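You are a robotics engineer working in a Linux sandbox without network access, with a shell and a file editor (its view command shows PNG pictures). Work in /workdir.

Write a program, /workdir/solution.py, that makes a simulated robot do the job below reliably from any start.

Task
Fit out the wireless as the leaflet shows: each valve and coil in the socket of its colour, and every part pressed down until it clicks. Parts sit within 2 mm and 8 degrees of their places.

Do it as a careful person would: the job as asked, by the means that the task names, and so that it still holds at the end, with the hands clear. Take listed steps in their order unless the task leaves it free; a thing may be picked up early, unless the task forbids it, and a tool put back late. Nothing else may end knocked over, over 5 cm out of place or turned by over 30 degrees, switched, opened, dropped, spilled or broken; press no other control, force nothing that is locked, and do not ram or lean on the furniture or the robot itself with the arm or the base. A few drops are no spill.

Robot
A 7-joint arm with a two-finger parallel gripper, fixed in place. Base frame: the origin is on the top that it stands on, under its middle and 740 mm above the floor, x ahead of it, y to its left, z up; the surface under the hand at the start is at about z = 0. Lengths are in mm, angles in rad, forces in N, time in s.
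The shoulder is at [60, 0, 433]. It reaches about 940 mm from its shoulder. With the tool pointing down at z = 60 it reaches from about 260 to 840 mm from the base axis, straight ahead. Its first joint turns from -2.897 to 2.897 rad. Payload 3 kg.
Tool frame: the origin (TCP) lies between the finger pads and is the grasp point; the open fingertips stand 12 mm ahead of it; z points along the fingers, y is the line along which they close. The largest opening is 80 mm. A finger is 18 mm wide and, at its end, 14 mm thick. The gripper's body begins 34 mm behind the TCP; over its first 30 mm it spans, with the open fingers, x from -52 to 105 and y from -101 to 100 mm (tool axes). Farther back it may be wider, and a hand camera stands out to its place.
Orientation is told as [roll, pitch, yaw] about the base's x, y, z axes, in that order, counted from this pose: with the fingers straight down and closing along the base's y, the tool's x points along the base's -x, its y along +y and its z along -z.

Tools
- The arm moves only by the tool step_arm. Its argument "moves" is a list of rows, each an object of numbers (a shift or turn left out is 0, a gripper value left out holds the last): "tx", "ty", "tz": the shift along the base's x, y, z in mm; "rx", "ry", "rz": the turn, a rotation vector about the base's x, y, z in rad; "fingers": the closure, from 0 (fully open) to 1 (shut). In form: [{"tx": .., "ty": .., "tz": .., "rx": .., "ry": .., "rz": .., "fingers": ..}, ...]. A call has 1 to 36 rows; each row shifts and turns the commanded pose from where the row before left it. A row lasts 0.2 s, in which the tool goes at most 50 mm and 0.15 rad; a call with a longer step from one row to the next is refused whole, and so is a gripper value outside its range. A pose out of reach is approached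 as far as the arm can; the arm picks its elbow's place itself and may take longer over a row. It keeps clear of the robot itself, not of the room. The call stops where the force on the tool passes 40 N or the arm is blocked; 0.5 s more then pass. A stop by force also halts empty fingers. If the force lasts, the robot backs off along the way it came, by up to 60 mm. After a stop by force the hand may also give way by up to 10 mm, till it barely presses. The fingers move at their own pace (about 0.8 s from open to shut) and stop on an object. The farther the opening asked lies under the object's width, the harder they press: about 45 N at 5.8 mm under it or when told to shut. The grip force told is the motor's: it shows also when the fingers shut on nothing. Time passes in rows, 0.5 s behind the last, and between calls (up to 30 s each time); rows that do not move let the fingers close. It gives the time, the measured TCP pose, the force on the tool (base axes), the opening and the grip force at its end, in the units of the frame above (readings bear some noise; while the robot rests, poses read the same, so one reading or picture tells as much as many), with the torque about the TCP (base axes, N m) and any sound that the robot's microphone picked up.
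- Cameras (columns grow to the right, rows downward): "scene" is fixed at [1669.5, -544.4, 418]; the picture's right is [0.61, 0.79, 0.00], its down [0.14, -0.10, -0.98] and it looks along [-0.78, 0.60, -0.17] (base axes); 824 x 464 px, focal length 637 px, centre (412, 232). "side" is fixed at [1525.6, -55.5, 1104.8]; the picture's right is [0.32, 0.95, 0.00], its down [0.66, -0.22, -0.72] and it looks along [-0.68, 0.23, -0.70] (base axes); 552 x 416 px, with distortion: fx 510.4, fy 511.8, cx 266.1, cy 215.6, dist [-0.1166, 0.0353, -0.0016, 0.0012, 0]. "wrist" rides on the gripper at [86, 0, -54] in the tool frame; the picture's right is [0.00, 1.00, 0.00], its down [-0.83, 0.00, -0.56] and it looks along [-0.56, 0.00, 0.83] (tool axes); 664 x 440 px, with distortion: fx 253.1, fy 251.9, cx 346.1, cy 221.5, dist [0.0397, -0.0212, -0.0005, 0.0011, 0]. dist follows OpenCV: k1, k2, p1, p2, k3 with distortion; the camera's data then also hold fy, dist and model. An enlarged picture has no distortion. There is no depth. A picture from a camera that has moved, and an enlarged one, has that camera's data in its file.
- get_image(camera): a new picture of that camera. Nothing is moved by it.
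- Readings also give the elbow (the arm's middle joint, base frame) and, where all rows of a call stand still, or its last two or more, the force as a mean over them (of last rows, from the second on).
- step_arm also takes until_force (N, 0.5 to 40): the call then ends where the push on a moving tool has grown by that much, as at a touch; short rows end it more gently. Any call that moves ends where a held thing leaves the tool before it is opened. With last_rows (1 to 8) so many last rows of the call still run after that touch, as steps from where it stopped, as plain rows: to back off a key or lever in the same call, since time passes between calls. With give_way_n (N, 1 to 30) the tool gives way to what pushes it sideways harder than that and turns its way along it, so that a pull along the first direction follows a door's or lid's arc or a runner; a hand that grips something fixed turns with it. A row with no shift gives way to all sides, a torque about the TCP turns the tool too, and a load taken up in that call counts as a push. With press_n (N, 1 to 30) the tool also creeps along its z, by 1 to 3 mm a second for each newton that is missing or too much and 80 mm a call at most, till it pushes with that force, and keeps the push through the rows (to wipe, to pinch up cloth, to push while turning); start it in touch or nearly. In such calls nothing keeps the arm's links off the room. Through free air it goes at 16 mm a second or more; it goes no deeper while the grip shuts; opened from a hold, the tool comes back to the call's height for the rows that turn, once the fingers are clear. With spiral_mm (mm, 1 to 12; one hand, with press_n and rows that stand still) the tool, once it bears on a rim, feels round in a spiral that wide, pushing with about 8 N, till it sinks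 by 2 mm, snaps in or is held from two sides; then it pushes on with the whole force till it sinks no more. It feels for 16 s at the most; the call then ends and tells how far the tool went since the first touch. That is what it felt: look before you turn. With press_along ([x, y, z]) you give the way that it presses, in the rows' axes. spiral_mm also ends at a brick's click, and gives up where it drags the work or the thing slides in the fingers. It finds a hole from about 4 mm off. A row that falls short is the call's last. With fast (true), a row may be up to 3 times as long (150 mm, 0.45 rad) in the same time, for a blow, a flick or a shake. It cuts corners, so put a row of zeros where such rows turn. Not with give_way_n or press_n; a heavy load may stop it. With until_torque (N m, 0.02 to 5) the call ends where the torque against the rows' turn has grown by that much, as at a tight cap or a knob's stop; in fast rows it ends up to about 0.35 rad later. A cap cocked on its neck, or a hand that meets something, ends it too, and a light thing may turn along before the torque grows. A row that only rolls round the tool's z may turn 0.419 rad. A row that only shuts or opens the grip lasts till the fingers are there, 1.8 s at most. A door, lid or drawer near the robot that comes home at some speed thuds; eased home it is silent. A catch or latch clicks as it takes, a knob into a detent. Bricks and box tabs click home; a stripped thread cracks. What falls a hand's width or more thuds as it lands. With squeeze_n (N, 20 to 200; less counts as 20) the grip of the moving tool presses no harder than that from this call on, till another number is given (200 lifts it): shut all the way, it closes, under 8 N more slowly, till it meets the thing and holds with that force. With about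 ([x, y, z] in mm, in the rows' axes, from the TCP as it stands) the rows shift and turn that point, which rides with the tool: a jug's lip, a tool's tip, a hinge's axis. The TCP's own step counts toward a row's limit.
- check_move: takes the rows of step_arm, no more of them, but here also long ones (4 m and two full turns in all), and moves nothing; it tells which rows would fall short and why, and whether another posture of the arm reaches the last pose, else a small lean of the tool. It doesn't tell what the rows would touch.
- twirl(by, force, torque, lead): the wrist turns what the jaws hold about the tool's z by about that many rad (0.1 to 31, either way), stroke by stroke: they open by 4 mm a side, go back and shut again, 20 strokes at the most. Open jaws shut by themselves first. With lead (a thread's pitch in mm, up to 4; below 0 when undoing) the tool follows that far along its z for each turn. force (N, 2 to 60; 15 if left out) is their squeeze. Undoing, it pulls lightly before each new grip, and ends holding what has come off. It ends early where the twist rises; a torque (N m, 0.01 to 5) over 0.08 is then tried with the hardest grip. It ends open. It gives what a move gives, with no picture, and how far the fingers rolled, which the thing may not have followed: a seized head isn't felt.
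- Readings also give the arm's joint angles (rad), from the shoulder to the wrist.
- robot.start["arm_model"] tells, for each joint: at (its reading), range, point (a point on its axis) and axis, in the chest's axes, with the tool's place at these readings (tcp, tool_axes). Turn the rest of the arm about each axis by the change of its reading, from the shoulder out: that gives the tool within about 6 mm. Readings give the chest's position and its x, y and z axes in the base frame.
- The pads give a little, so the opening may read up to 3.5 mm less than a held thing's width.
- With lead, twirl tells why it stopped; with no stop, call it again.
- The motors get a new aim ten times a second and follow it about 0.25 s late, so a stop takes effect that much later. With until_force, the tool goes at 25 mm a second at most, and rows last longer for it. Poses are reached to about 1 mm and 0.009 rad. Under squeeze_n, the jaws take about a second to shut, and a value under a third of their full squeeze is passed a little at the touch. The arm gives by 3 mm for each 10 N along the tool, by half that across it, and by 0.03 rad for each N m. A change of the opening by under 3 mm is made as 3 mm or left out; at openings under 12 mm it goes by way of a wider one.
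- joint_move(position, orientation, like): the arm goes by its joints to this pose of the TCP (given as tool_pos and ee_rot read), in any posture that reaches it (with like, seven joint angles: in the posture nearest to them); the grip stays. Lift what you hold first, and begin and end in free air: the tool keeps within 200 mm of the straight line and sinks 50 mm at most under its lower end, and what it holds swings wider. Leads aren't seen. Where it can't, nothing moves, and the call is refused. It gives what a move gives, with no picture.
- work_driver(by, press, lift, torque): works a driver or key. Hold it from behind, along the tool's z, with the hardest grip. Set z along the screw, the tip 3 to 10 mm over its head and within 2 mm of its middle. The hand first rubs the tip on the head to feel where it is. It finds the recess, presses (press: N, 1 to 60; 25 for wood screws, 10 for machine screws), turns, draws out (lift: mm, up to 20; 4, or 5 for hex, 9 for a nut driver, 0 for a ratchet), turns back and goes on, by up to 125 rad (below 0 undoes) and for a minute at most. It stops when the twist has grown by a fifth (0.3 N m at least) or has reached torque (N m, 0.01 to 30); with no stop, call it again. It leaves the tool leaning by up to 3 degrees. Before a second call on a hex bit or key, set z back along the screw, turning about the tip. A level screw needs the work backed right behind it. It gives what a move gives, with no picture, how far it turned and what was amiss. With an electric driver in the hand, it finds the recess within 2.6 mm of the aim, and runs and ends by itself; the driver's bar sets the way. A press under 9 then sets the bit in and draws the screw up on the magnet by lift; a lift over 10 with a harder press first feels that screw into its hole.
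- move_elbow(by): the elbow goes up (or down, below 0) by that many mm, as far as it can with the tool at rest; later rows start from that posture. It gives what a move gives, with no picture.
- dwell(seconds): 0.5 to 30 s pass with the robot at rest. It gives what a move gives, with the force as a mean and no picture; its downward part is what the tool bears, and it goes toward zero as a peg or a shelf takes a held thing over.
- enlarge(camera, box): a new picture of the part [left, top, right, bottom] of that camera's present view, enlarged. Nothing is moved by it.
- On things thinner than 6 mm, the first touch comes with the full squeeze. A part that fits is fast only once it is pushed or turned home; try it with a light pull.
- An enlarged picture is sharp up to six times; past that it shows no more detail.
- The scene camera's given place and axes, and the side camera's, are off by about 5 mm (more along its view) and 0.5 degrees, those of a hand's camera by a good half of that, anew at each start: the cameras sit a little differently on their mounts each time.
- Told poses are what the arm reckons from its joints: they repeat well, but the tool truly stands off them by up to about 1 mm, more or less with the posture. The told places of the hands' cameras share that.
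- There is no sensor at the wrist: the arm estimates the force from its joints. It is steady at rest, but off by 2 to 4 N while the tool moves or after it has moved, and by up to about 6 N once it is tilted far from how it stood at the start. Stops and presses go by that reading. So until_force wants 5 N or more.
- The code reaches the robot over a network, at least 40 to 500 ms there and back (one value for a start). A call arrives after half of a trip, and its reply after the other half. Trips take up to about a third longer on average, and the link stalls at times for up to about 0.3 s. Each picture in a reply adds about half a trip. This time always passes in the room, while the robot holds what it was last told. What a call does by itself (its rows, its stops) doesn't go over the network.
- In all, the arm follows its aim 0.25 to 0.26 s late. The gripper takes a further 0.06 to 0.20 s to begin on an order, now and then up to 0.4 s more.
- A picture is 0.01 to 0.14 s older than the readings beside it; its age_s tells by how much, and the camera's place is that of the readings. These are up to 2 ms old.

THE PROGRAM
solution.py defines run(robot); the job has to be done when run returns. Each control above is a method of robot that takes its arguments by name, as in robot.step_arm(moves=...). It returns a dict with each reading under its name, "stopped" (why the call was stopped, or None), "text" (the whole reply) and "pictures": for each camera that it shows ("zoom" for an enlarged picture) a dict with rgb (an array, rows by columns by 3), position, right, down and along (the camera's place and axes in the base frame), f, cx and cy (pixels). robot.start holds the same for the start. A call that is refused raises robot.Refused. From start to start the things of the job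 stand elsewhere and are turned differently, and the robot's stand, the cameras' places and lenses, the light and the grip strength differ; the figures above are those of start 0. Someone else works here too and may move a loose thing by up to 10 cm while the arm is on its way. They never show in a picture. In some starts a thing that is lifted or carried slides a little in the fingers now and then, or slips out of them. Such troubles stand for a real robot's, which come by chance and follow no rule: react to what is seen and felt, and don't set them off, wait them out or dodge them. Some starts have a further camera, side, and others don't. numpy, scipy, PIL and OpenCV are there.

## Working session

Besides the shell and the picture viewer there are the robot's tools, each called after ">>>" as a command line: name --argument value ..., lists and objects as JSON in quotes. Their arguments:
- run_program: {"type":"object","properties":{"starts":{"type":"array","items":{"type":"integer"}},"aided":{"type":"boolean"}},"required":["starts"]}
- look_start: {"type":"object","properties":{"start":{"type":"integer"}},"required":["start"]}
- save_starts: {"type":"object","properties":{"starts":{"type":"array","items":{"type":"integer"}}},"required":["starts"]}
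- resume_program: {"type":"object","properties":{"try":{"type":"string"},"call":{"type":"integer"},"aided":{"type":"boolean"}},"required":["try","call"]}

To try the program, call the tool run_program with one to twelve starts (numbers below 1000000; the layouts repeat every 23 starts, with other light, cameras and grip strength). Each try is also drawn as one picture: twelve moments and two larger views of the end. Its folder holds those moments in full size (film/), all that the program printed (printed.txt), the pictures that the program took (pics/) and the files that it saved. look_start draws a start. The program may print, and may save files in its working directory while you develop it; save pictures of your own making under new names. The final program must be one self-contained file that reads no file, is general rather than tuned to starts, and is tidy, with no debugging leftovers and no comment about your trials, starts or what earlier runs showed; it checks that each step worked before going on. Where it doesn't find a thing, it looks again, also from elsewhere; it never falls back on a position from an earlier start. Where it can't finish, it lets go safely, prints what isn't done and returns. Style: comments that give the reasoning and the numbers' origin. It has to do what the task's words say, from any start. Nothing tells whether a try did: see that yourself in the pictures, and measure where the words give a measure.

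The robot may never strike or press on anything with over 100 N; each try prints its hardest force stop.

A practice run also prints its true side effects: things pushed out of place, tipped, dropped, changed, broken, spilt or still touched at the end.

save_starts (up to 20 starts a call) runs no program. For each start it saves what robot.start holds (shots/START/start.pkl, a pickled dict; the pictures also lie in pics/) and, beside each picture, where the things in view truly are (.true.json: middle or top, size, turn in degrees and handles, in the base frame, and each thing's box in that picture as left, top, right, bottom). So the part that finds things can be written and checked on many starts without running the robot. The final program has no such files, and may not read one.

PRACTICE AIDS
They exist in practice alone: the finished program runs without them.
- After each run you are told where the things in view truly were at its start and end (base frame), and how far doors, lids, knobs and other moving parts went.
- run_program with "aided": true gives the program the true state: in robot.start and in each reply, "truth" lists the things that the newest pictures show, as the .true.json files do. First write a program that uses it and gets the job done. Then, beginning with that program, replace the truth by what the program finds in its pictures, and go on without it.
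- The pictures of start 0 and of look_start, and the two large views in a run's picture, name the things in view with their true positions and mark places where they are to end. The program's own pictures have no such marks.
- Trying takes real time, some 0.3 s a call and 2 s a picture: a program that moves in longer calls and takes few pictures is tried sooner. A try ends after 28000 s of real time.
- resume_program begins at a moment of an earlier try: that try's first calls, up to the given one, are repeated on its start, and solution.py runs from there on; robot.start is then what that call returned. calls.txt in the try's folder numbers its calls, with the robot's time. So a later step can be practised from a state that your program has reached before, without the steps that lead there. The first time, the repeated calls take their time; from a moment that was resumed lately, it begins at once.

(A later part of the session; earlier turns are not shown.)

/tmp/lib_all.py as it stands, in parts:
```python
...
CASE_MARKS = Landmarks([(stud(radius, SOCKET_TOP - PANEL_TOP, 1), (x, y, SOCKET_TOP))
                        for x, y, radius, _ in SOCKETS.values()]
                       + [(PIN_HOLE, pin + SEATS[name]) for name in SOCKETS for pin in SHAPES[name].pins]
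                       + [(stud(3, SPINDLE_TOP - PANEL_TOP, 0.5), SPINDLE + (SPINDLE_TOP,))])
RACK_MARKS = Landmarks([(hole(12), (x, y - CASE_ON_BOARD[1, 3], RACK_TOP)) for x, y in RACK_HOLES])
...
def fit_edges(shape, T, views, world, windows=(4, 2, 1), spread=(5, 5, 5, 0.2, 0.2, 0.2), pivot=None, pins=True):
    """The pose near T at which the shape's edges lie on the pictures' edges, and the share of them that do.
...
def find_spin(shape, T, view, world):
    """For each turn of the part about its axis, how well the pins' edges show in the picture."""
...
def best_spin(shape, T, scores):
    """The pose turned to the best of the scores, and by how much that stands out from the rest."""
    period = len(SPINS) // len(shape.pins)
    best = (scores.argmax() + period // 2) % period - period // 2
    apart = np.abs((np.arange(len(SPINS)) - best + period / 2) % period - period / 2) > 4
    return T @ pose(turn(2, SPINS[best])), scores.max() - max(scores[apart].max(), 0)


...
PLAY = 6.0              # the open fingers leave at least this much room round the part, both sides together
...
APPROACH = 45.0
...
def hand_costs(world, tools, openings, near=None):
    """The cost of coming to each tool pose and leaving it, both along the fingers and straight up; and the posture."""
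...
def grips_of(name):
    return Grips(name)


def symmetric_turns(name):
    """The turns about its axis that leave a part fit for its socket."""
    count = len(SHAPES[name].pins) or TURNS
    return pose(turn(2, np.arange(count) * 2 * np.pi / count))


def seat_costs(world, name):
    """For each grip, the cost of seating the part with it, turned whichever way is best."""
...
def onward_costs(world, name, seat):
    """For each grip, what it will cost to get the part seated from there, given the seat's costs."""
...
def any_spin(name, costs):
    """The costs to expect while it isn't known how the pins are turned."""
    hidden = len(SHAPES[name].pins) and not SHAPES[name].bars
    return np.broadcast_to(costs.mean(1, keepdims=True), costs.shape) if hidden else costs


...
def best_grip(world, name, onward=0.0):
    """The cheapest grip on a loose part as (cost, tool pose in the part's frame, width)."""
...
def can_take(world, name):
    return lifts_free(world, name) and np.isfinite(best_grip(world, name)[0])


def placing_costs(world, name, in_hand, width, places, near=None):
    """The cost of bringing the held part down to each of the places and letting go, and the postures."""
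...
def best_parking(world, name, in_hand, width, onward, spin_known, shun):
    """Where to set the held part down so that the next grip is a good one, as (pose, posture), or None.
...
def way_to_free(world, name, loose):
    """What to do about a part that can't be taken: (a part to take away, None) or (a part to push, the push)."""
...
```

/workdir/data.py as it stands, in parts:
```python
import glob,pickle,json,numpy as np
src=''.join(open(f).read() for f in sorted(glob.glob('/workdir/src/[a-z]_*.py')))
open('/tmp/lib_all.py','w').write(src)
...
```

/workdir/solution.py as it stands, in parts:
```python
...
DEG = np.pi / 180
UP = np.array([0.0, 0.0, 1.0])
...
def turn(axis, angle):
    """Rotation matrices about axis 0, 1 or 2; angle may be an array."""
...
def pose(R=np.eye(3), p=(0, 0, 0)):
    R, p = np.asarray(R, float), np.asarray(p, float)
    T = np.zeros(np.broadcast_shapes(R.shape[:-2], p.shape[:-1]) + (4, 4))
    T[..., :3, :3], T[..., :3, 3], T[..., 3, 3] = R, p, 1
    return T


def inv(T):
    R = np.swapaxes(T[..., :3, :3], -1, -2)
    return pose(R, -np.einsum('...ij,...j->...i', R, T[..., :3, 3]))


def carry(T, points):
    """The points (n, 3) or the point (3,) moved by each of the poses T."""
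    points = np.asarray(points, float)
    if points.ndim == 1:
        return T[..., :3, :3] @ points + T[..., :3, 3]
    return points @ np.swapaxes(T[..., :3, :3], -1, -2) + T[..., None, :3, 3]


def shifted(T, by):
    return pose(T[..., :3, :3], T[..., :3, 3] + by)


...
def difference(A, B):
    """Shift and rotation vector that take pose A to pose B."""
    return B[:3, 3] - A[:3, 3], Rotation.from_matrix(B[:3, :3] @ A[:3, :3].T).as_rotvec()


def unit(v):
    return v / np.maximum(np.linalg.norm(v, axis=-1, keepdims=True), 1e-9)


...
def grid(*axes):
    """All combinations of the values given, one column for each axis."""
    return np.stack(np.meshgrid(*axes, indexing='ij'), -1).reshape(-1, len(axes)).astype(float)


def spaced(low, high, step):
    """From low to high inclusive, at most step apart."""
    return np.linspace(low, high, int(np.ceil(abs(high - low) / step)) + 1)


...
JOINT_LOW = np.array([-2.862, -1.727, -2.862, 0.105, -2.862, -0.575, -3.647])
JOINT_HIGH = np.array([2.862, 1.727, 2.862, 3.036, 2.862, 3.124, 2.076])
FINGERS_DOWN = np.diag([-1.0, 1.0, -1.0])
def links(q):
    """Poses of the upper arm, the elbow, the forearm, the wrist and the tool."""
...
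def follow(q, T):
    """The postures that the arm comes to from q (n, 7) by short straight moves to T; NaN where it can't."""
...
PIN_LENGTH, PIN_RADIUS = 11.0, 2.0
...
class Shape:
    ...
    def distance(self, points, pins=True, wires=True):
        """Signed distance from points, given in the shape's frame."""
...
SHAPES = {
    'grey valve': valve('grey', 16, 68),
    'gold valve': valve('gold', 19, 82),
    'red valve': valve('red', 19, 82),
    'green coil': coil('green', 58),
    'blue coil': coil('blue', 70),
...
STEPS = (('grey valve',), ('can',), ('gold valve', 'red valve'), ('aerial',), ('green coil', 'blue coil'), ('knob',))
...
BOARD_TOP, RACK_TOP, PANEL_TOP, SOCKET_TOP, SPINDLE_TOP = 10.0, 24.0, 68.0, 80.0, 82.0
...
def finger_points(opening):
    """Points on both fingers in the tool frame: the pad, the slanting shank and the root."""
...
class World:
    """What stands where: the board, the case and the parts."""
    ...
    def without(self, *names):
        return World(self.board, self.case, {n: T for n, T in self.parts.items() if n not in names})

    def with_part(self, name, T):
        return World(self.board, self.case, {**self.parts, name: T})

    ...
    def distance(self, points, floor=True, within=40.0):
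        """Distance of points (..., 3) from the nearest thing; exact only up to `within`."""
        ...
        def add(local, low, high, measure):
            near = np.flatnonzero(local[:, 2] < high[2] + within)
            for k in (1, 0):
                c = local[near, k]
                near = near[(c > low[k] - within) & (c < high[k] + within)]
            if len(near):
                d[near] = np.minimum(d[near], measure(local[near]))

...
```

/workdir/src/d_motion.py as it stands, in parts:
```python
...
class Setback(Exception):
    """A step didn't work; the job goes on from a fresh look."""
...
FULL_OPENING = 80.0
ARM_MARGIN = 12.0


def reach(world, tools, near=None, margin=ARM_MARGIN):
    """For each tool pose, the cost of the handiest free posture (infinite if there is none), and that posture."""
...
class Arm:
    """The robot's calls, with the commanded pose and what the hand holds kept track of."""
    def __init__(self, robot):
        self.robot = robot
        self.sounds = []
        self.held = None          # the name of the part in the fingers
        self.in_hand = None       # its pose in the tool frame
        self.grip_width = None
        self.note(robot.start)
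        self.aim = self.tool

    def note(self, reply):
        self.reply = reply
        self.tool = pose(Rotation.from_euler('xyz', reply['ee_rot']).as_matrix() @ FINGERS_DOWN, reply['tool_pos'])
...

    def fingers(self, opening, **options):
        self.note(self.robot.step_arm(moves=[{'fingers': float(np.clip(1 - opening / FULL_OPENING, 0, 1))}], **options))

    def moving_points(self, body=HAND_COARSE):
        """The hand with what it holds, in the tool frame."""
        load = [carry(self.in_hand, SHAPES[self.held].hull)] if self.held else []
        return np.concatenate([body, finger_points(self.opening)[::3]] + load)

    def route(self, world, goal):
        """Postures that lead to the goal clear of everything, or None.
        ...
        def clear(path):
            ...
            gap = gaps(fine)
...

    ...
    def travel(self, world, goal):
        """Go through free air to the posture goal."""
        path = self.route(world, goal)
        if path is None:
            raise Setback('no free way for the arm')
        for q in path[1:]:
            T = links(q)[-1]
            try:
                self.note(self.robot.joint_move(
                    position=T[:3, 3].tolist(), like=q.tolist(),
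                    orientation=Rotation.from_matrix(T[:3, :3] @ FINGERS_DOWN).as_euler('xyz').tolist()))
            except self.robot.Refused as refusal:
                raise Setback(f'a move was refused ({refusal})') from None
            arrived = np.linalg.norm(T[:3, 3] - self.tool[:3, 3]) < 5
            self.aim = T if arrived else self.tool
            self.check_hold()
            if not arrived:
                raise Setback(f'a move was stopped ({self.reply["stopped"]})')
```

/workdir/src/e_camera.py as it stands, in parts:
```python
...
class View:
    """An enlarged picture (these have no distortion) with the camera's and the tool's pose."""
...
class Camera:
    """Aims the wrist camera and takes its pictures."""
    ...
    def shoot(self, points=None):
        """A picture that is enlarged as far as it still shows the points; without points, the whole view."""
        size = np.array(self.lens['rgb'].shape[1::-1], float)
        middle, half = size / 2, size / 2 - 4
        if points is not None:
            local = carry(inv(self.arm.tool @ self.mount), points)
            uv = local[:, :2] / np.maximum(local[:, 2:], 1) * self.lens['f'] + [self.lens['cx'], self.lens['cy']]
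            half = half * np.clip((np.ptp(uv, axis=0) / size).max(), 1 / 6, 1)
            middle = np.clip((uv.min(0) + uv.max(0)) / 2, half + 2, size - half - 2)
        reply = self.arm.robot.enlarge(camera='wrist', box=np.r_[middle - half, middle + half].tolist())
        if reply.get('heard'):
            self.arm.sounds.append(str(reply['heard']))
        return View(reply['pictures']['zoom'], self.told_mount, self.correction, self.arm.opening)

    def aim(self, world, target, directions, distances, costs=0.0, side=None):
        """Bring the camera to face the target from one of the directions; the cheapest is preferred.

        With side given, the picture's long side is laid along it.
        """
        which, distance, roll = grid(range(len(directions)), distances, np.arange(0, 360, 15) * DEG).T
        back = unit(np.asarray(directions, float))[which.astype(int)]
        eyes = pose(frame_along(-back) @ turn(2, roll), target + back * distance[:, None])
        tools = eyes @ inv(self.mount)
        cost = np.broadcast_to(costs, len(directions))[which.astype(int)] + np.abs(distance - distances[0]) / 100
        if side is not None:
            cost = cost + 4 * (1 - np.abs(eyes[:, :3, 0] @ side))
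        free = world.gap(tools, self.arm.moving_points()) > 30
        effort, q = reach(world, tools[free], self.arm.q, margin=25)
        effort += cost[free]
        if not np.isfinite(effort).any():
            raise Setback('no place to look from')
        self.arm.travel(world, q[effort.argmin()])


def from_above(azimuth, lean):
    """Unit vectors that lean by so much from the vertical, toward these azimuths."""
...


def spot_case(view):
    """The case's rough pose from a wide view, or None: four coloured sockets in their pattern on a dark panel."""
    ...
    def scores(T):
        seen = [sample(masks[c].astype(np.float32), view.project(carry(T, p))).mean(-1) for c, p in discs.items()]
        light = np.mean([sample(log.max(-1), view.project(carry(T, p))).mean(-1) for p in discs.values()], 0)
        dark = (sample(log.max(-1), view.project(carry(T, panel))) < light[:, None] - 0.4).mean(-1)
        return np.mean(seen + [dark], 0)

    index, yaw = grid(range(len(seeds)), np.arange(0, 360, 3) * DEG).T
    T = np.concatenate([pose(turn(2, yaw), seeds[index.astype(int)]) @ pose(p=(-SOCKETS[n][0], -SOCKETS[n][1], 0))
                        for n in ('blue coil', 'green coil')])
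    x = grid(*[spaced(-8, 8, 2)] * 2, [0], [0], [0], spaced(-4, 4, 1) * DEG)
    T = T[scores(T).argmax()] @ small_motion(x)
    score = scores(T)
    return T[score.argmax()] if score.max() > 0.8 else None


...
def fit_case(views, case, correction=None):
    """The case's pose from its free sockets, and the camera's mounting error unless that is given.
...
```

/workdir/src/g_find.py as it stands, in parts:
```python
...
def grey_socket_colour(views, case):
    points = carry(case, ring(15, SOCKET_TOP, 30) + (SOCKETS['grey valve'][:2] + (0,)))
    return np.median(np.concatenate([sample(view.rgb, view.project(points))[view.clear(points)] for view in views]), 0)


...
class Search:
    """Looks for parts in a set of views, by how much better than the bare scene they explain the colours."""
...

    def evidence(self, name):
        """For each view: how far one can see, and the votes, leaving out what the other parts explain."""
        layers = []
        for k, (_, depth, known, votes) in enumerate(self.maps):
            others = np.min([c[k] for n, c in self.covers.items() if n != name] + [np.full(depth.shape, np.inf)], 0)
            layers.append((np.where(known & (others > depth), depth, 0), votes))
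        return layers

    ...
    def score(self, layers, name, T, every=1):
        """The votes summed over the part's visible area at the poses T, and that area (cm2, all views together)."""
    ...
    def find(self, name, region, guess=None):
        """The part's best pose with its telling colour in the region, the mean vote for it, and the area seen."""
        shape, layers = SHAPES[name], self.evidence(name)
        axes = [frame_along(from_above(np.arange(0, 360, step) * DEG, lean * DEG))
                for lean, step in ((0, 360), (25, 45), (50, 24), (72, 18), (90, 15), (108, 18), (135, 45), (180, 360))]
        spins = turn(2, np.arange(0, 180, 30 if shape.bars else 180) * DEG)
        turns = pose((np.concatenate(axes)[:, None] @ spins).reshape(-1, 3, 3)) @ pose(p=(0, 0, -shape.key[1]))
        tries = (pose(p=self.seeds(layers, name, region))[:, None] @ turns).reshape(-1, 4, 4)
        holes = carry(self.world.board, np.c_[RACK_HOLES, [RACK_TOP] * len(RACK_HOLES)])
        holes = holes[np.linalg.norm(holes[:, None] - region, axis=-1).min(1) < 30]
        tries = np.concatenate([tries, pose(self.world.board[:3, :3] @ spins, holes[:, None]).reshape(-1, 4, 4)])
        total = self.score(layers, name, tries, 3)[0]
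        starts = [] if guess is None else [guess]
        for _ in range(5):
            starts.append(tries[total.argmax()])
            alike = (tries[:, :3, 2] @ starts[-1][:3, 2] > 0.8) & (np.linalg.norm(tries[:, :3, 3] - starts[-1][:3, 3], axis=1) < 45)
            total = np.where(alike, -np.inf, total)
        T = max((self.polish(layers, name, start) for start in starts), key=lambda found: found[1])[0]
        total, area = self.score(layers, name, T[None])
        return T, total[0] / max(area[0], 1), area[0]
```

View /workdir/pics/a.png

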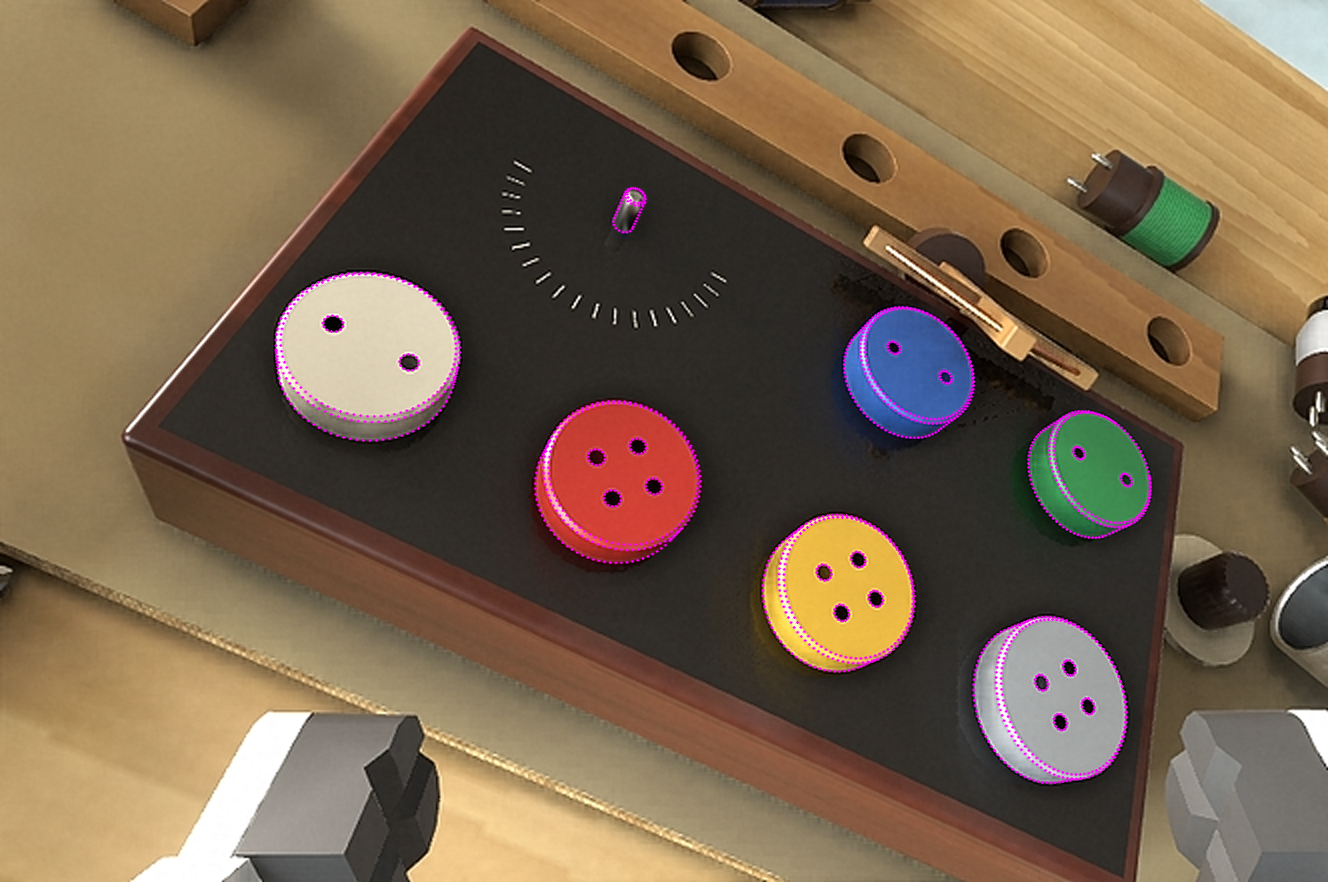

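```bash
cd /workdir; python - <<'E'
def sub(f,a,b,n=1):
    s=open(f).read(); assert s.count(a)>=1,(f,a); open(f,'w').write(s.replace(a,b) if n==0 else s.replace(a,b,n))
f='src/d_motion.py'
sub(f,'''        self.aim = self.tool

    def note''','''        self.aim = self.tool
        self.lag = np.zeros(6)    # by how much the commanded pose has lately led the measured one

    def note''')
sub(f,'''    def fingers(self, opening''','''    def steer(self, T, **options):
        """Like line, but allowing for the joints' friction, which leaves the tool up to 1 mm off its aim."""
        stopped = self.line(pose(Rotation.from_rotvec(self.lag[3:]).as_matrix() @ T[:3, :3], T[:3, 3] + self.lag[:3]),
                            **options)
        if not stopped:
            self.lag += 0.6 * (np.concatenate(difference(self.tool, self.aim)) - self.lag)
        return stopped

    def fingers(self, opening''')
sub(f,'''        for q in path[1:]:
            T = links(q)[-1]
''','''        self.lag = np.zeros(6)
        for q in path[1:]:
            T = links(q)[-1]
''')
s=open(f).read()
s+='''
    def way_out(self, world, T, q):
        """The nearest pose in free air that a straight move from T leads to, and the posture there."""
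        points, options = self.moving_points(), []
        lengths = np.arange(0, 250, 8.0)
        for k, way in enumerate((UP, unit(2 * UP - T[:3, 2]), unit(UP - T[:3, 2]), -T[:3, 2])):
            path = shifted(T, lengths[:, None] * way)
            gap = world.gap(path, points)
            end = np.argmax((gap > FREE_AIR) | (lengths == lengths[-1]))
            there = follow(q[None], path[end])
            if np.isfinite(there).all() and (there > JOINT_LOW).all() and (there < JOINT_HIGH).all():
                squeeze = np.maximum(min(gap[0], 4) - gap[:end + 1].min(), 0)
                options.append((squeeze + 0.5 * k + 20 * (gap[end] < FREE_AIR), path[end], there[0]))
        if not options:
            raise Setback('no straight way out')
        return min(options, key=lambda option: option[0])[1:]

    def come(self, world, T, q):
        """Go to the pose T among things, with the posture q: through free air first, then feeling its way."""
        outside, posture = self.way_out(world, T, q)
        self.travel(world, posture)
        if np.linalg.norm(outside[:3, 3] - T[:3, 3]) > 1 and self.line(T, until_force=10):
            self.line(outside)
            raise Setback('the hand met something on its way in')

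    def rise(self, world):
        """Get out into free air."""
        outside = self.way_out(world, self.aim, self.q)[0]
        if np.linalg.norm(outside[:3, 3] - self.aim[:3, 3]) > 1:
            self.line(outside, step=15)
'''
s=s.replace("ARM_MARGIN = 12.0\n","ARM_MARGIN = 12.0\nFREE_AIR = 26.0         # joint moves begin and end at least this far from everything\n")
open(f,'w').write(s)
f='src/e_camera.py'
sub(f,'''        return View(reply['pictures']['zoom'], self.told_mount, self.correction, self.arm.opening)''','''        view = View(reply['pictures']['zoom'], self.told_mount, self.correction, self.arm.opening)
        dev_view(view, self.arm, reply)  #DEV
        return view''')
sub(f,'''        self.arm.travel(world, q[effort.argmin()])
''','''        for k in np.argsort(effort)[:12:3]:
            if np.isfinite(effort[k]) and self.arm.route(world, q[k]) is not None:
                return self.arm.travel(world, q[k])
        raise Setback('no place to look from')
''')
sub(f,'''        if not np.isfinite(effort).any():
            raise Setback('no place to look from')
''','')
E
cat > src/i_job.py <<'E'


# --------------------------------------------------------------------------
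# Looking round
# --------------------------------------------------------------------------

# Parts with the plainest colours are looked for first; they then no longer mislead the search for the others.
SEARCH_ORDER = ('red valve', 'blue coil', 'green coil', 'gold valve', 'can', 'grey valve', 'knob', 'aerial')
TALLEST = 160.0         # the aerial in its stand
SURVEY_SPOTS = (((-200, -20), (-200, -230), (200, -230), (200, -20)),
                ((0, -150), (-380, -250), (-380, 150), (0, 230), (380, 0), (380, -250)))


def middle_of(name, T):
    return carry(T, SHAPES[name].middle)


def apart(name, A, B):
    """How far the part's axis has moved, at the end where that is more."""
    ends = np.outer([SHAPES[name].bottom, SHAPES[name].top], UP)
    return np.linalg.norm(carry(A, ends) - carry(B, ends), axis=1).max()


def box_round(point, half):
    return point + grid(*[(-half, half)] * 3)


class Lookout:
    """Keeps the picture of the world up to date."""

    def __init__(self, arm):
        self.arm, self.camera = arm, Camera(arm)
        self.world = self.white = None
        self.seated = set()
        self.spin_known = set()       # the parts of which it is known how their pins are turned

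    @property
    def missing(self):
        return [name for name in SEARCH_ORDER if name not in self.world.parts and name != self.arm.held]

    @property
    def loose(self):
        return [name for name in SEARCH_ORDER if name in self.world.parts and name not in self.seated]

    @property
    def room(self):
        """The world to move in: while a part is missing, it may stand anywhere."""
        return World(self.world.case, self.world.parts, TALLEST - 25 if self.missing else 0.0)

    def forget(self, name):
        self.world = self.world.without(name)
        self.seated.discard(name)
        self.spin_known.discard(name)

    def find_case(self):
        """Sweep the table from high up till the case shows, then measure it and the camera's mounting error."""
        unknown = World(pose(p=(5000, 0, 0)), level=280.0)
        ahead = np.arctan2(self.arm.tool[1, 3], self.arm.tool[0, 3])
        for (radius, lean), swing in itertools.product(((450, 20), (520, 5), (380, 35)), (0, 0.8, -0.8, 1.6, -1.6)):
            T = pose(turn(2, ahead + swing)) @ pose(turn(1, lean * DEG) @ FINGERS_DOWN, (radius, 0, 420))
            cost, q = reach(unknown, T[None], self.arm.q)
            if np.isfinite(cost[0]):
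                self.arm.travel(unknown, q[0])
                case = spot_case(self.camera.shoot())
                if case is not None:
                    break
        else:
            raise Setback('the case is not to be seen')
        middle, corners = carry(case, SOCKET_TOP * UP), carry(case, grid((-135, 140), (-75, 75), [SOCKET_TOP]))
        views = []
        for azimuth, lean in ((0, 5), (0, 40), (90, 35), (-90, 35)):
            azimuths, leans = grid(azimuth + np.array([0, -20, 20, -45, 45]), (lean, 0.7 * lean)).T * DEG
            self.camera.aim(World(case, level=TALLEST - 25), middle,
                            from_above(azimuths + np.arctan2(-middle[1], -middle[0]), leans), (270, 320),
                            0.1 * np.arange(len(leans)))
            views.append(self.camera.shoot(corners))
        for _ in range(2):
            case, self.camera.correction, count = fit_case(views, case)
            for view in views:
                view.camera = view.told @ self.camera.correction
        if count < 12:
            raise Setback('the sockets are not plainly seen')
        self.world, self.white = World(case), grey_socket_colour(views, case)
        dev_note('case', case[:3, 3], count, case=case, white=self.white, correction=self.camera.correction)  #DEV
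        return views

    def overview(self, spot, azimuth):
        """A wide picture of the table round the spot, taken a little aslant so that standing parts show their sides."""
        azimuths, leans = grid(np.arange(0, 360, 30), (22, 12, 32, 3)).T * DEG
        costs = 1 - np.cos(azimuths - azimuth) + np.abs(leans - 22 * DEG) * 6
        self.camera.aim(self.room, spot, from_above(azimuths, leans), (400, 360, 440), costs, self.world.board[:3, 0])
        return self.camera.shoot(spot + grid((-310, 310), (-200, 200), [0]) @ self.world.board[:3, :3].T)

    def survey(self, views=()):
        """Look for the missing parts: round the board first, then over the whole table."""
        views = list(views)
        front = np.arctan2(*-self.world.board[1::-1, 1])
        for spots in SURVEY_SPOTS:
            for x, y in spots:
                try:
                    views.append(self.overview(carry(self.world.board, (x, y, 20)), front))
                except Setback:
                    continue
            self.search(views)
            if not self.missing:
                return

    def search(self, views):
        """Find the missing parts in these views, and any that are no longer where they were."""
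        search = Search(views, self.world, self.white)
        for name in self.loose:
            vote, area = search.judge(name, self.world.parts[name])
            if area > 8 and vote < 0.4:
                self.forget(name)
                search.remove(name)
        region = carry(self.world.board, grid(spaced(-580, 580, 7), spaced(-410, 355, 7), (22, 38, 60, 92)))
        height = World(self.world.case).distance(region, within=65.0)
        region = region[(height > 8) & ((height < 45) | (region[:, 2] < 70))]
        names = self.missing
        for name in names:
            search.place(name, search.find(name, region)[0])
        for name in names:
            T, vote, area = search.find(name, region, search.world.parts[name])
            T, share = fit_edges(SHAPES[name], T, views, search.world.without(name), (6, 4, 2), pins=False)
            dev_note('search', name, vote, area, share, views=views, items=[(name, T)])  #DEV
            if vote > 0.6 and area > 8:
                search.place(name, T)
                self.world = self.world.with_part(name, T)
            else:
                search.remove(name)

    def close_ups(self, name):
        """Two pictures of the part: from both its ends if it lies, else from two sides."""
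        T, shape, views = self.world.parts[name], SHAPES[name], []
        target = middle_of(name, T)
        azimuths, leans = grid(np.arange(0, 360, 20), (48, 36, 24, 10)).T * DEG
        directions = from_above(azimuths, leans)
        marks = carry(T, np.outer(np.linspace(shape.bottom, shape.top, 5), UP))
        sight = marks[:, None] + directions[:, None, None] * spaced(20, 200, 10)[:, None]
        hidden = (self.world.without(name).distance(sight, within=5.0).min(-1) < 3).mean(-1)
        for end in (1, -1):
            if abs(T[2, 2]) < 0.7:
                costs = 4 * (1 - end * directions @ T[:3, 2])
            else:
                costs = 4 * (1 - np.sin(leans)) + sum(4 * (directions[:, :2] @ unit(v.eye - target)[:2]) ** 2 for v in views)
            self.camera.aim(self.room, target, directions, (220, 270), costs + 6 * hidden)
            views.append(self.camera.shoot(box_round(target, 62)))
        return views

    def inspect(self, name):
        """Measure a loose part and its neighbours from close by; if it has gone, look for it."""
        views = self.close_ups(name)
        search = Search(views, self.world, self.white)
        old = self.world.parts[name]
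        region = carry(old, SHAPES[name].key[1] * UP) + grid(*[spaced(-42, 42, 6)] * 2, spaced(-18, 18, 9))
        T, vote, area = search.find(name, region[World(self.world.case).distance(region) > 6], old)
        T, share = self.refit(name, T, old, views)
        dev_note('inspect', name, vote, area, share, apart(name, T, old), views=views, items=[(name, T)])  #DEV
        if vote < 0.6 or share < 0.18:
            self.forget(name)
            raise Setback(f'the {name} is not where it was')
        if apart(name, T, old) > 4:
            self.spin_known.discard(name)
        if len(SHAPES[name].pins) and not SHAPES[name].bars and T[2, 2] < 0.9:
            others = self.world.without(name)
            T, lead = best_spin(SHAPES[name], T, sum(find_spin(SHAPES[name], T, view, others) for view in views))
            (self.spin_known.add if lead > 2 else self.spin_known.discard)(name)
            dev_note('spin', name, lead, views=views, items=[(name, T)])  #DEV
        self.world = self.world.with_part(name, T)
        search.place(name, T)
        for other in self.loose:
            old = self.world.parts[other]
            vote, area = search.judge(other, old)
            if other != name and area > 12:
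                T, share = fit_edges(SHAPES[other], old, views, self.world.without(other), (3, 1.5),
                                     (1, 1, 1, 0.03, 0.03, 0.03), pins=False)
                dev_note('  beside', other, vote, area, share, apart(other, T, old), views=views, items=[(other, T)])  #DEV
                if vote < 0.2 and share < 0.18:
                    self.forget(other)
                    raise Setback(f'the {other} is not where it was')
                if share > 0.25:
                    self.world = self.world.with_part(other, T)

    def refit(self, name, T, old, views):
        """The better of the edge fits that start from the new pose and from the old one, with the old spin."""
        shape, others = SHAPES[name], self.world.without(name)
        if not shape.bars:
            x = T[:3, :3].T @ old[:3, 0]
            T = T @ pose(turn(2, np.arctan2(x[1], x[0])))
        starts = [T] + [old] * bool(apart(name, T, old) < 15)
        return max((fit_edges(shape, start, views, others, (5, 3, 1.5), pins=False) for start in starts),
                   key=lambda fit: fit[1])

    def measure_held(self):
        """Fit the held part's pose in the fingers, and how its pins are turned."""
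        arm, name = self.arm, self.arm.held
        shape = SHAPES[name]
        view = self.camera.shoot(box_round(carry(arm.tool @ arm.in_hand, shape.hull[::5])[:, None], 5).reshape(-1, 3))
        spread = (2, 2, 3, 0.1, 0.1, 0.1)
        T, share = fit_edges(shape, view.tool @ arm.in_hand, [view], self.world, (4, 2, 1), spread, pins=False)
        if share < 0.35:
            # The part may have swung about the pads' common axis, or slid along its own.
            for swing, slide in grid(np.arange(-30, 31, 15) * DEG, (-10, 0, 10)):
                start = view.tool @ pose(turn(1, swing)) @ arm.in_hand @ pose(p=slide * UP)
                T, share = max((T, share), fit_edges(shape, start, [view], self.world, (6, 4, 2, 1), spread, pins=False),
                               key=lambda fit: fit[1])
        lead = np.inf
        if len(shape.pins) and not shape.bars:
            turned, lead = best_spin(shape, T, find_spin(shape, T, view, self.world))
            if lead > 2:
                self.spin_known.add(name)
                T, _ = fit_edges(shape, turned, [view], self.world, (1.5, 1), (1, 1, 1, 0.03, 0.03, 0.05))
        dev_note('held', name, share, lead, apart(name, T, view.tool @ arm.in_hand), dev_grip(inv(view.tool) @ T), views=[view], items=[(name, T)])  #DEV
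        if share < 0.15:
            raise Setback(f'the {name} is not plainly seen in the hand')
        arm.in_hand = inv(view.tool) @ T
        return lead > 2

    def sight(self, marks, place):
        """The place as the camera sees it from here, which takes out the error of the arm's reckoning."""
        view = self.camera.shoot(box_round(place[:3, 3], 50))
        world = self.world.with_part(self.arm.held, view.tool @ self.arm.in_hand) if self.arm.held else self.world
        case, share = fit_edges(marks, self.world.case, [view], world, (3, 1.5, 1), (0.8, 0.8, 0.8, 0.002, 0.002, 0.002),
                                pivot=carry(inv(self.world.case), place[:3, 3]))
        seen = carry(case @ inv(self.world.case), place[:3, 3])
        dev_note('sight', share, seen - place[:3, 3], views=[view], items=[('case' if marks is CASE_MARKS else 'rack', case)])  #DEV
        return pose(place[:3, :3], seen) if share > 0.15 else place


# --------------------------------------------------------------------------
# The job
# --------------------------------------------------------------------------

SQUEEZE = 40.0
TOUCH = 8.0             # the force's reading wanders by up to 4 N while the arm moves
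HARDEST_PUSH = 34.0     # under the 40 N at which the robot stops and backs off
# How far above its seat a part first meets what it goes onto: pins, the valve's top, the spindle.
ENTRY = {'can': SOCKET_TOP + SHAPES['grey valve'].top - PANEL_TOP, 'knob': SPINDLE_TOP - PANEL_TOP}


class Job(Lookout):

    def __init__(self, robot):
        super().__init__(Arm(robot))

    def take(self, name, grip, width):
        """Pick the part up with this grip and measure it in the hand."""
        arm, shape = self.arm, SHAPES[name]
        T, others = self.world.parts[name], self.world.without(name)
        # Open as wide as the neighbours allow: that forgives more.
        openings = np.minimum(width + np.array([PLAY, 10, 14, 20]), FULL_OPENING)
        costs, q = hand_costs(others, np.tile(T @ grip, (len(openings), 1, 1)), openings, arm.q)
        k = (costs - 0.05 * openings).argmin()
        if not np.isfinite(costs[k]):
            raise Setback(f'no room to take the {name}')
        arm.fingers(openings[k])
        before = T @ grip @ pose(p=-APPROACH * UP)
        arm.come(self.world, before, follow(q[k:k + 1], before)[0])
        view = self.camera.shoot(box_round(carry(T, shape.hull[::5])[:, None], 12).reshape(-1, 3))
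        seen, share = fit_edges(shape, T, [view], others, (4, 2, 1.2), (1, 1, 1, 0.03, 0.03, 0.03), pins=False)
        vote, area = Search([view], self.world, self.white).judge(name, seen)
        dev_note('before', name, openings[k], share, vote, area, seen[:3, 3] - T[:3, 3], apart(name, T, seen), views=[view], items=[(name, seen)])  #DEV
        if share < 0.15 or vote < 0.2 or apart(name, T, seen) > 4:
            raise Setback(f'the {name} has moved')
        tool = shifted(T @ grip, carry(seen @ grip, (0, 0, 0)) - carry(T @ grip, (0, 0, 0)))
        arm.steer(tool @ pose(p=-12 * UP), until_force=TOUCH) or arm.steer(tool, until_force=TOUCH)
        dev_note('at grip', *difference(tool, arm.tool), arm.force)  #DEV
        if np.linalg.norm(arm.tool[:3, 3] - tool[:3, 3]) > 3:
            arm.line(before)
            raise Setback(f'the hand met something at the {name}')
        arm.fingers(0, squeeze_n=SQUEEZE)
        dev_note('gripped', arm.opening, width, arm.force)  #DEV
        if abs(arm.opening + 1 - width) > 4:
            arm.fingers(openings[k])
            arm.line(before)
            raise Setback(f'the fingers missed the {name}')
        arm.held, arm.grip_width = name, arm.opening
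        # The pads have centred the part between them.
        arm.in_hand = inv(arm.tool) @ seen
        arm.in_hand = shifted(arm.in_hand, -carry(arm.in_hand, grip[2, 3] * UP) * [0, 1, 0])
        self.world = others
        if arm.line(shifted(arm.aim, 25 * UP), until_force=15):
            raise Setback(f'the {name} is caught on something')
        arm.rise(self.world)
        return self.measure_held()

    def let_go(self):
        """Open the fingers as far as there is room, and draw them back off the part."""
        arm, name = self.arm, self.arm.held
        T, arm.held = arm.tool @ arm.in_hand, None
        openings = np.minimum(arm.grip_width + 1 + np.array([20, 14, 10, PLAY]), FULL_OPENING)
        gaps = np.array([self.world.gap(arm.tool, finger_points(opening)) for opening in openings])
        arm.fingers(openings[np.argmax(gaps >= min(4, gaps[-1] - 0.5))])
        self.world = self.world.with_part(name, T)
        back = arm.aim @ pose(p=-np.array([10, 20, 30, APPROACH])[:, None] * UP)
        arm.line(back[np.argmax(np.r_[self.world.without(name).gap(back[1:], arm.moving_points()) < 1, True])], step=12)
        arm.rise(self.world)

    def hover(self, place, q, height):
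        """Bring the held part to this height over the place."""
        T = shifted(place @ inv(self.arm.in_hand), height * UP)
        self.arm.come(self.world, T, follow(q[None], T)[0])

    def offset(self, place):
        """Where the held part's lower end is, seen from the place."""
        arm = self.arm
        return carry(arm.tool @ arm.in_hand, SHAPES[arm.held].bottom * UP) - carry(place, SHAPES[arm.held].bottom * UP)

    def lower(self, place, entry):
        """Lower the held part onto the place till it touches, most exactly at the entry height; return the height left."""
        arm = self.arm

        def go(height):
            return arm.steer(shifted(place @ inv(arm.in_hand), height * UP), until_force=TOUCH)

        heights = [entry + extra for extra in (7, 4, 2.5) if entry + extra < self.offset(place)[2] - 1]
        if not any(go(height) for height in heights):
            for height in entry + np.array([2, 1.5, 1.2, 1]):
                if np.linalg.norm(self.offset(place)[:2]) < 0.45 or go(height):
                    break
            dev_note('  entering', self.offset(place), difference(place, arm.tool @ arm.in_hand)[1] / DEG)  #DEV
            go(-3.0)
        dev_note('  touched', self.offset(place), arm.force)  #DEV
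        return self.offset(place)[2]

    def feel_in(self, place, entry):
        """Lower the part; while it lands on the rim, try again a little to the side.  Return where it went in, or None."""
        # One camera is least sure along its line of sight.
        along = unit((place[:3, 3] - (self.arm.tool @ self.camera.mount)[:3, 3]) * [1, 1, 0])
        across = np.cross(UP, along)
        for a, b, spin in ((0, 0, 0), (1.3, 0, 0), (-1.3, 0, 0), (0, 1.2, 0), (0, -1.2, 0), (0, 0, 6), (0, 0, -6),
                           (2.6, 0, 0), (-2.6, 0, 0)):
            if spin and not len(SHAPES[self.arm.held].pins):
                continue
            there = shifted(place, a * along + b * across) @ pose(turn(2, spin * DEG))
            left = self.lower(there, entry)
            if left < entry - 3:
                return there
            self.arm.line(shifted(self.arm.aim, (max(entry - left, 0) + 7) * UP))
        return None

    def press(self, place):
        """Press the held part home, keeping it upright although the arm gives sideways too; tell whether it clicked."""
        arm = self.arm
        want = place @ inv(arm.in_hand)
        arm.sounds.clear()
        for _ in range(12):
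            shift, twist = difference(arm.tool, want)
            arm.line(pose(Rotation.from_rotvec(0.6 * twist).as_matrix() @ arm.aim[:3, :3],
                          arm.aim[:3, 3] + 0.7 * shift * [1, 1, 0] - 2.2 * UP))
            dev_note('  press', self.offset(place), arm.force, arm.sounds)  #DEV
            if arm.sounds or np.linalg.norm(arm.force) > HARDEST_PUSH - 4:
                break
        clicked = bool(arm.sounds)
        # Take the load off, or the arm springs down as the fingers open.
        arm.line(shifted(arm.tool, -0.5 * UP))
        return clicked

    def seat(self, name, place, q):
        """Put the held part on its seat and press it home."""
        arm, entry = self.arm, ENTRY.get(name, PIN_LENGTH)
        self.hover(place, q, entry + 18)
        planned = arm.in_hand
        self.measure_held()
        if apart(name, planned, arm.in_hand) > 3:
            return False
        place = self.nearest_turn(name, self.sight(CASE_MARKS, place))
        if name == 'can':
            # The valve leaves 7 mm all round; it is the socket that has to be met exactly.
            arm.steer(shifted(place @ inv(arm.in_hand), (entry - 15) * UP), until_force=TOUCH)
            entry = SOCKET_TOP - PANEL_TOP
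        there = self.feel_in(place, entry)
        if there is None:
            arm.rise(self.world)
            raise Setback(f'the {name} does not go in')
        clicked = self.press(there)
        dev_note('pressed', name, clicked, self.offset(there), arm.force)  #DEV
        self.let_go()
        self.world = self.world.with_part(name, pose(there[:3, :3], self.world.seat(name)[:3, 3]))
        self.seated.add(name)
        return True

    def nearest_turn(self, name, place):
        """The place, turned to the one of the part's fitting turns that the hand is nearest to."""
        now = self.arm.tool @ self.arm.in_hand
        x = place[:3, :3].T @ now[:3, 0]
        spin, period = np.arctan2(x[1], x[0]), 2 * np.pi / (len(SHAPES[name].pins) or 3600)
        return place @ pose(turn(2, np.round(spin / period) * period))

    def park(self, name, onward, future, shun=()):
        """Set the held part down where it can be taken better."""
        arm = self.arm
        found = best_parking(future, name, arm.in_hand, arm.grip_width + 1, onward, name in self.spin_known, shun)
        if found is None:
            raise Setback(f'no place to set the {name} down')
        place, q = found
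        dev_note('park', name, carry(inv(self.world.board), place[:3, 3]), place[:3, 2])  #DEV
        in_rack = abs(place[2, 3] - RACK_TOP) < 3 and place[2, 2] > 0.99
        self.hover(place, q, 25)
        planned = arm.in_hand
        self.measure_held()
        if apart(name, planned, arm.in_hand) > 3:
            return False
        if in_rack:
            place = self.sight(RACK_MARKS, place)
            x = place[:3, :3].T @ (arm.tool @ arm.in_hand)[:3, 0]
            if self.feel_in(place @ pose(turn(2, np.arctan2(x[1], x[0]))), PIN_LENGTH) is None:
                raise Setback(f'the {name} does not go into the rack')
        else:
            down = self.world.gap(arm.tool @ arm.in_hand, SHAPES[name].hull)
            arm.line(shifted(arm.aim, -(down + 4) * UP), until_force=6)
            self.spin_known.discard(name)
        arm.line(shifted(arm.tool, -0.3 * UP))
        self.let_go()
        return True

    def push(self, name, start, q, stroke):
        """Slide the part along with shut fingers, a stretch at a time."""
        arm = self.arm
        dev_note('push', name, carry(inv(self.world.board), start[:3, 3]), stroke @ self.world.board[:3, :3])  #DEV
        stroke = stroke * min(1, 130 / np.linalg.norm(stroke))
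        arm.fingers(0)
        arm.come(self.world, start, q)
        begin = arm.tool[:3, 3]
        arm.line(shifted(start, stroke), until_force=12)
        gone = arm.tool[:3, 3] - begin
        dev_note('pushed', np.linalg.norm(gone), arm.force)  #DEV
        self.world = self.world.with_part(name, shifted(self.world.parts[name], gone - 6 * unit(gone)))
        self.spin_known.discard(name)
        arm.line(shifted(arm.tool, -4 * unit(stroke)))
        arm.rise(self.world.without(name))
        arm.fingers(FULL_OPENING)

    def at_its_turn(self, name):
        """The world as it will be when the part's turn comes, if the others of its step go first."""
        step = next(k for k, names in enumerate(STEPS) if name in names)
        earlier = [n for names in STEPS[:step + 1] for n in names if n != name and n not in self.seated]
        return World(self.world.case, {**{n: self.world.seat(n) for n in earlier},
                                       **{n: T for n, T in self.world.parts.items() if n in self.seated or n == name}})

    def move(self, name, to_seat, shun=()):
        """One pick and place: onto the seat if that is wanted and the grip allows it, else to a better place."""
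        arm = self.arm
        future = self.world if to_seat else self.at_its_turn(name)
        onward = onward_costs(future.without(name), name, seat_costs(future, name))
        cost, grip, width = best_grip(self.world, name, onward if name in self.spin_known else any_spin(name, onward))
        dev_note('grip', name, cost, dev_grip(inv(grip)), width)  #DEV
        if not np.isfinite(cost):
            raise Setback(f'no grip on the {name}')
        pins_seen = self.take(name, grip, width)
        for _ in range(4):
            places = self.world.seat(name) @ symmetric_turns(name)
            costs, q = placing_costs(self.world, name, arm.in_hand, arm.grip_width + 1, places, arm.q)
            dev_note('seat costs', costs.min())  #DEV
            if to_seat and pins_seen and np.isfinite(costs.min()):
                done = self.seat(name, places[costs.argmin()], q[costs.argmin()])
            else:
                done = self.park(name, onward, self.world, shun)
            if done:
                return
            arm.rise(self.world)
        raise Setback(f'the {name} keeps sliding in the fingers')

    def free(self, name, to_seat):
        """Do the next thing toward getting the part seated, or only out into the open."""
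        self.arm.fingers(FULL_OPENING)
        self.inspect(name)
        if can_take(self.world, name):
            return self.move(name, to_seat)
        other, push = way_to_free(self.world, name, self.loose)
        if other != name:
            self.inspect(other)
            other, push = way_to_free(self.world, name, self.loose)
        if push:
            self.push(other, *push)
        else:
            self.move(other, False, [self.world.parts[name][:3, 3]])

    def recover(self):
        """After a setback: set down what is held, and get the hand into free air."""
        arm = self.arm
        arm.rise(self.world)
        if arm.held:
            name = arm.held
            self.park(name, np.zeros(grips_of(name).cost.shape), self.world)
        arm.fingers(FULL_OPENING)

    def work(self):
        views = self.find_case()
        self.survey(views)
        for _ in range(60):
            waiting = [name for step in STEPS for name in step if name not in self.seated]
            if not waiting:
                break
            try:
                if self.missing:
                    self.survey()
                if waiting[0] in self.missing:
                    continue
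                # A part that the seated ones would hem in has to come out while there is still room.
                hemmed = [name for name in waiting[1:] if name in self.world.parts
                          and not np.isfinite(best_grip(self.at_its_turn(name), name)[0])]
                dev_note('== next', waiting[0], hemmed)  #DEV
                self.free(*((hemmed[0], False) if hemmed else (waiting[0], True)))
            except Setback as setback:
                print('setback:', setback)
                dev_setback()  #DEV
                self.recover()


def run(robot):
    job = Job(robot)
    job.work()
E
python - <<'E'
def sub(f,a,b,n=1):
    s=open(f).read(); assert s.count(a)>=1,(f,a); open(f,'w').write(s.replace(a,b,n))
f='/workdir/src/g_find.py'
sub(f,'''    def evidence(self, name):''','''    def remove(self, name):
        self.world = self.world.without(name)
        del self.covers[name]

    def evidence(self, name):''')
sub(f,'''        total, area = self.score(layers, name, T[None])
        return T, total[0] / max(area[0], 1), area[0]
''','''        return (T,) + self.judge(name, T)

    def judge(self, name, T):
        """The mean vote for the part at this pose, and the area seen."""
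        total, area = self.score(self.evidence(name), name, T[None])
        return total[0] / max(area[0], 1), area[0]
''')
E
cat > dev.py <<'E'


import pickle, time, traceback
DEV = {'views': [], 'notes': [], 'arm': None, 'setbacks': 0}
np.set_printoptions(suppress=True, precision=2, linewidth=200)


def dev_view(view, arm, reply):
    view.index = len(DEV['views'])
    d = dict(view.__dict__); d['rgb'] = cv2.imencode('.png', view.rgb.astype(np.uint8))[1]
    d['truth'] = reply.get('truth'); d['q'] = arm.q
    DEV['views'].append(d); DEV['arm'] = arm


def dev_grip(in_hand):
    G = inv(in_hand); z = G[:3, 2]
    return 'h%.0f a%.0f t%.0f' % (G[2, 3], np.arctan2(-G[2, 0], -z[2]) / DEG, np.arctan2(G[1, 1], G[0, 1]) / DEG)


def dev_note(*what, views=(), **more):
    def f(x):
        return '%.2f' % x if isinstance(x, (float, np.floating)) else str(x)
    text = ' '.join(map(f, what))
    t = DEV['arm'].reply['time_s'] if DEV['arm'] else 0
    line = '%d t%.0f %s %s' % (len(DEV['notes']), t, text, ['v%d' % v.index for v in views][-2:] if views else '')
    job = DEV.get('job')
    DEV['notes'].append(dict(more, line=line, views=[v.index for v in views], parts=dict(job.world.parts) if job and job.world else {},
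                             seated=set(job.seated) if job else set(), q=job.arm.q if job else None, in_hand=job.arm.in_hand if job else None))


def dev_setback():
    DEV['setbacks'] += 1
    dev_note('!! SETBACK', traceback.format_exc().strip().splitlines()[-1])
    if DEV['setbacks'] > DEV_MAX_SETBACKS:
        raise RuntimeError('too many setbacks')


DEV_MAX_SETBACKS = 8
_run = run
_init = Job.__init__


def _dev_init(self, robot):
    _init(self, robot); DEV['job'] = self


Job.__init__ = _dev_init


def run(robot):
    t0 = time.time()
    try:
        _run(robot)
    except Exception:
        dev_note('!! CRASH', traceback.format_exc()[-900:])
        print(traceback.format_exc()[-500:])
    job = DEV['job']
    print('seated', len(job.seated), 'setbacks', DEV['setbacks'], 'sim %.0f real %.0f cpu %.0f' % (job.arm.reply['time_s'], time.time() - t0, time.process_time()), 'views', len(DEV['views']))
    open('notes.txt', 'w').write('\n'.join(n['line'] for n in DEV['notes']) + '\n')
    pickle.dump({'views': DEV['views'], 'notes': DEV['notes']}, open('log.pkl', 'wb'))
E
cat > build.py <<'E'
import glob,sys,re
src=''.join(open(f).read() for f in sorted(glob.glob('/workdir/src/[a-z]_*.py')))
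if 'final' in sys.argv:
    src=''.join(l for l in src.splitlines(True) if not l.rstrip().endswith('#DEV'))
    src=re.sub(r'\n{4,}','\n\n\n',src)
    assert 'dev_' not in src
else:
    src+=open('/workdir/dev.py').read()
    for a in sys.argv[1:]: src+='\n'+open(a).read()
compile(src,'solution.py','exec')
open('/workdir/solution.py','w').write(src); print(len(src.splitlines()),'lines')
E
python build.py; python -m pyflakes solution.py 2>&1 | head
```

```text
2135 lines
python3.13: No module named pyflakes
```

>>> run_program --starts '[10]' --aided true

```text
start 10: the program ran to its end; ended at 671 s after 420 calls; force stops 0; side effects: none; picture: runs/010_start10/film.png
truly, at the start (base frame, mm): grey radio valve middle [226.0, -392.0, 26.0], turned -179.0 degrees; gold radio valve middle [202.0, -310.0, 29.0], turned 67.0 degrees; red radio valve middle [715.0, -358.0, 29.0], turned -42.0 degrees; green tuning coil middle [346.0, -423.0, 19.0], turned 0.0 degrees; blue tuning coil middle [537.0, -445.0, 19.0], turned -45.0 degrees; frame aerial middle [437.0, -266.0, 63.0], turned -2.0 degrees; screening can middle [194.0, -238.0, 35.0], turned 80.0 degrees; tuning knob middle [280.0, -236.0, 24.0], turned 126.0 degrees; wireless case middle [480.0, -175.0, 46.0], turned 0.0 degrees; beige work board middle [480.0, -240.0, 12.0], turned 0.0 degrees
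truly, at the end (base frame, mm): grey radio valve middle [382.0, -136.0, 109.0], turned 90.0 degrees; gold radio valve middle [453.0, -137.0, 116.0], turned 0.0 degrees; red radio valve middle [520.0, -137.0, 117.0], turned -90.0 degrees; green tuning coil middle [346.0, -423.0, 19.0], turned 0.0 degrees; blue tuning coil middle [537.0, -445.0, 19.0], turned -46.0 degrees; frame aerial middle [437.0, -267.0, 63.0], turned 0.0 degrees; screening can middle [382.0, -137.0, 115.0], turned 91.0 degrees; tuning knob middle [280.0, -236.0, 24.0], turned 126.0 degrees; wireless case middle [480.0, -175.0, 46.0], turned 0.0 degrees; beige work board middle [480.0, -240.0, 12.0], turned 0.0 degrees
setback: the hand met something at the aerial
setback: the hand met something at the aerial
setback: the aerial has moved
setback: the hand met something at the aerial
setback: the hand met something at the aerial
setback: the hand met something at the aerial
setback: the hand met something at the aerial
setback: the hand met something at the aerial
setback: the hand met something at the aerial
Setback: the hand met something at the aerial

During handling of the above exception, another exception occurred:

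Traceback (most recent call last):
  File "solution.py", line 2128, in run
    _run(robot)
    ~~~~^^^^^^^
  File "solution.py", line 2075, in run
    job.work()
    ~~~~~~~~^^
  File "solution.py", line 2069, in work
    dev_setback()  #DEV
    ~~~~~~~~~~~^^
  File "solution.py", line 2110, in dev_setback
    raise RuntimeError('too many setbacks')
RuntimeError: too many setbacks

seated 4 setbacks 9 sim 671 real 693 cpu 83 views 60
```

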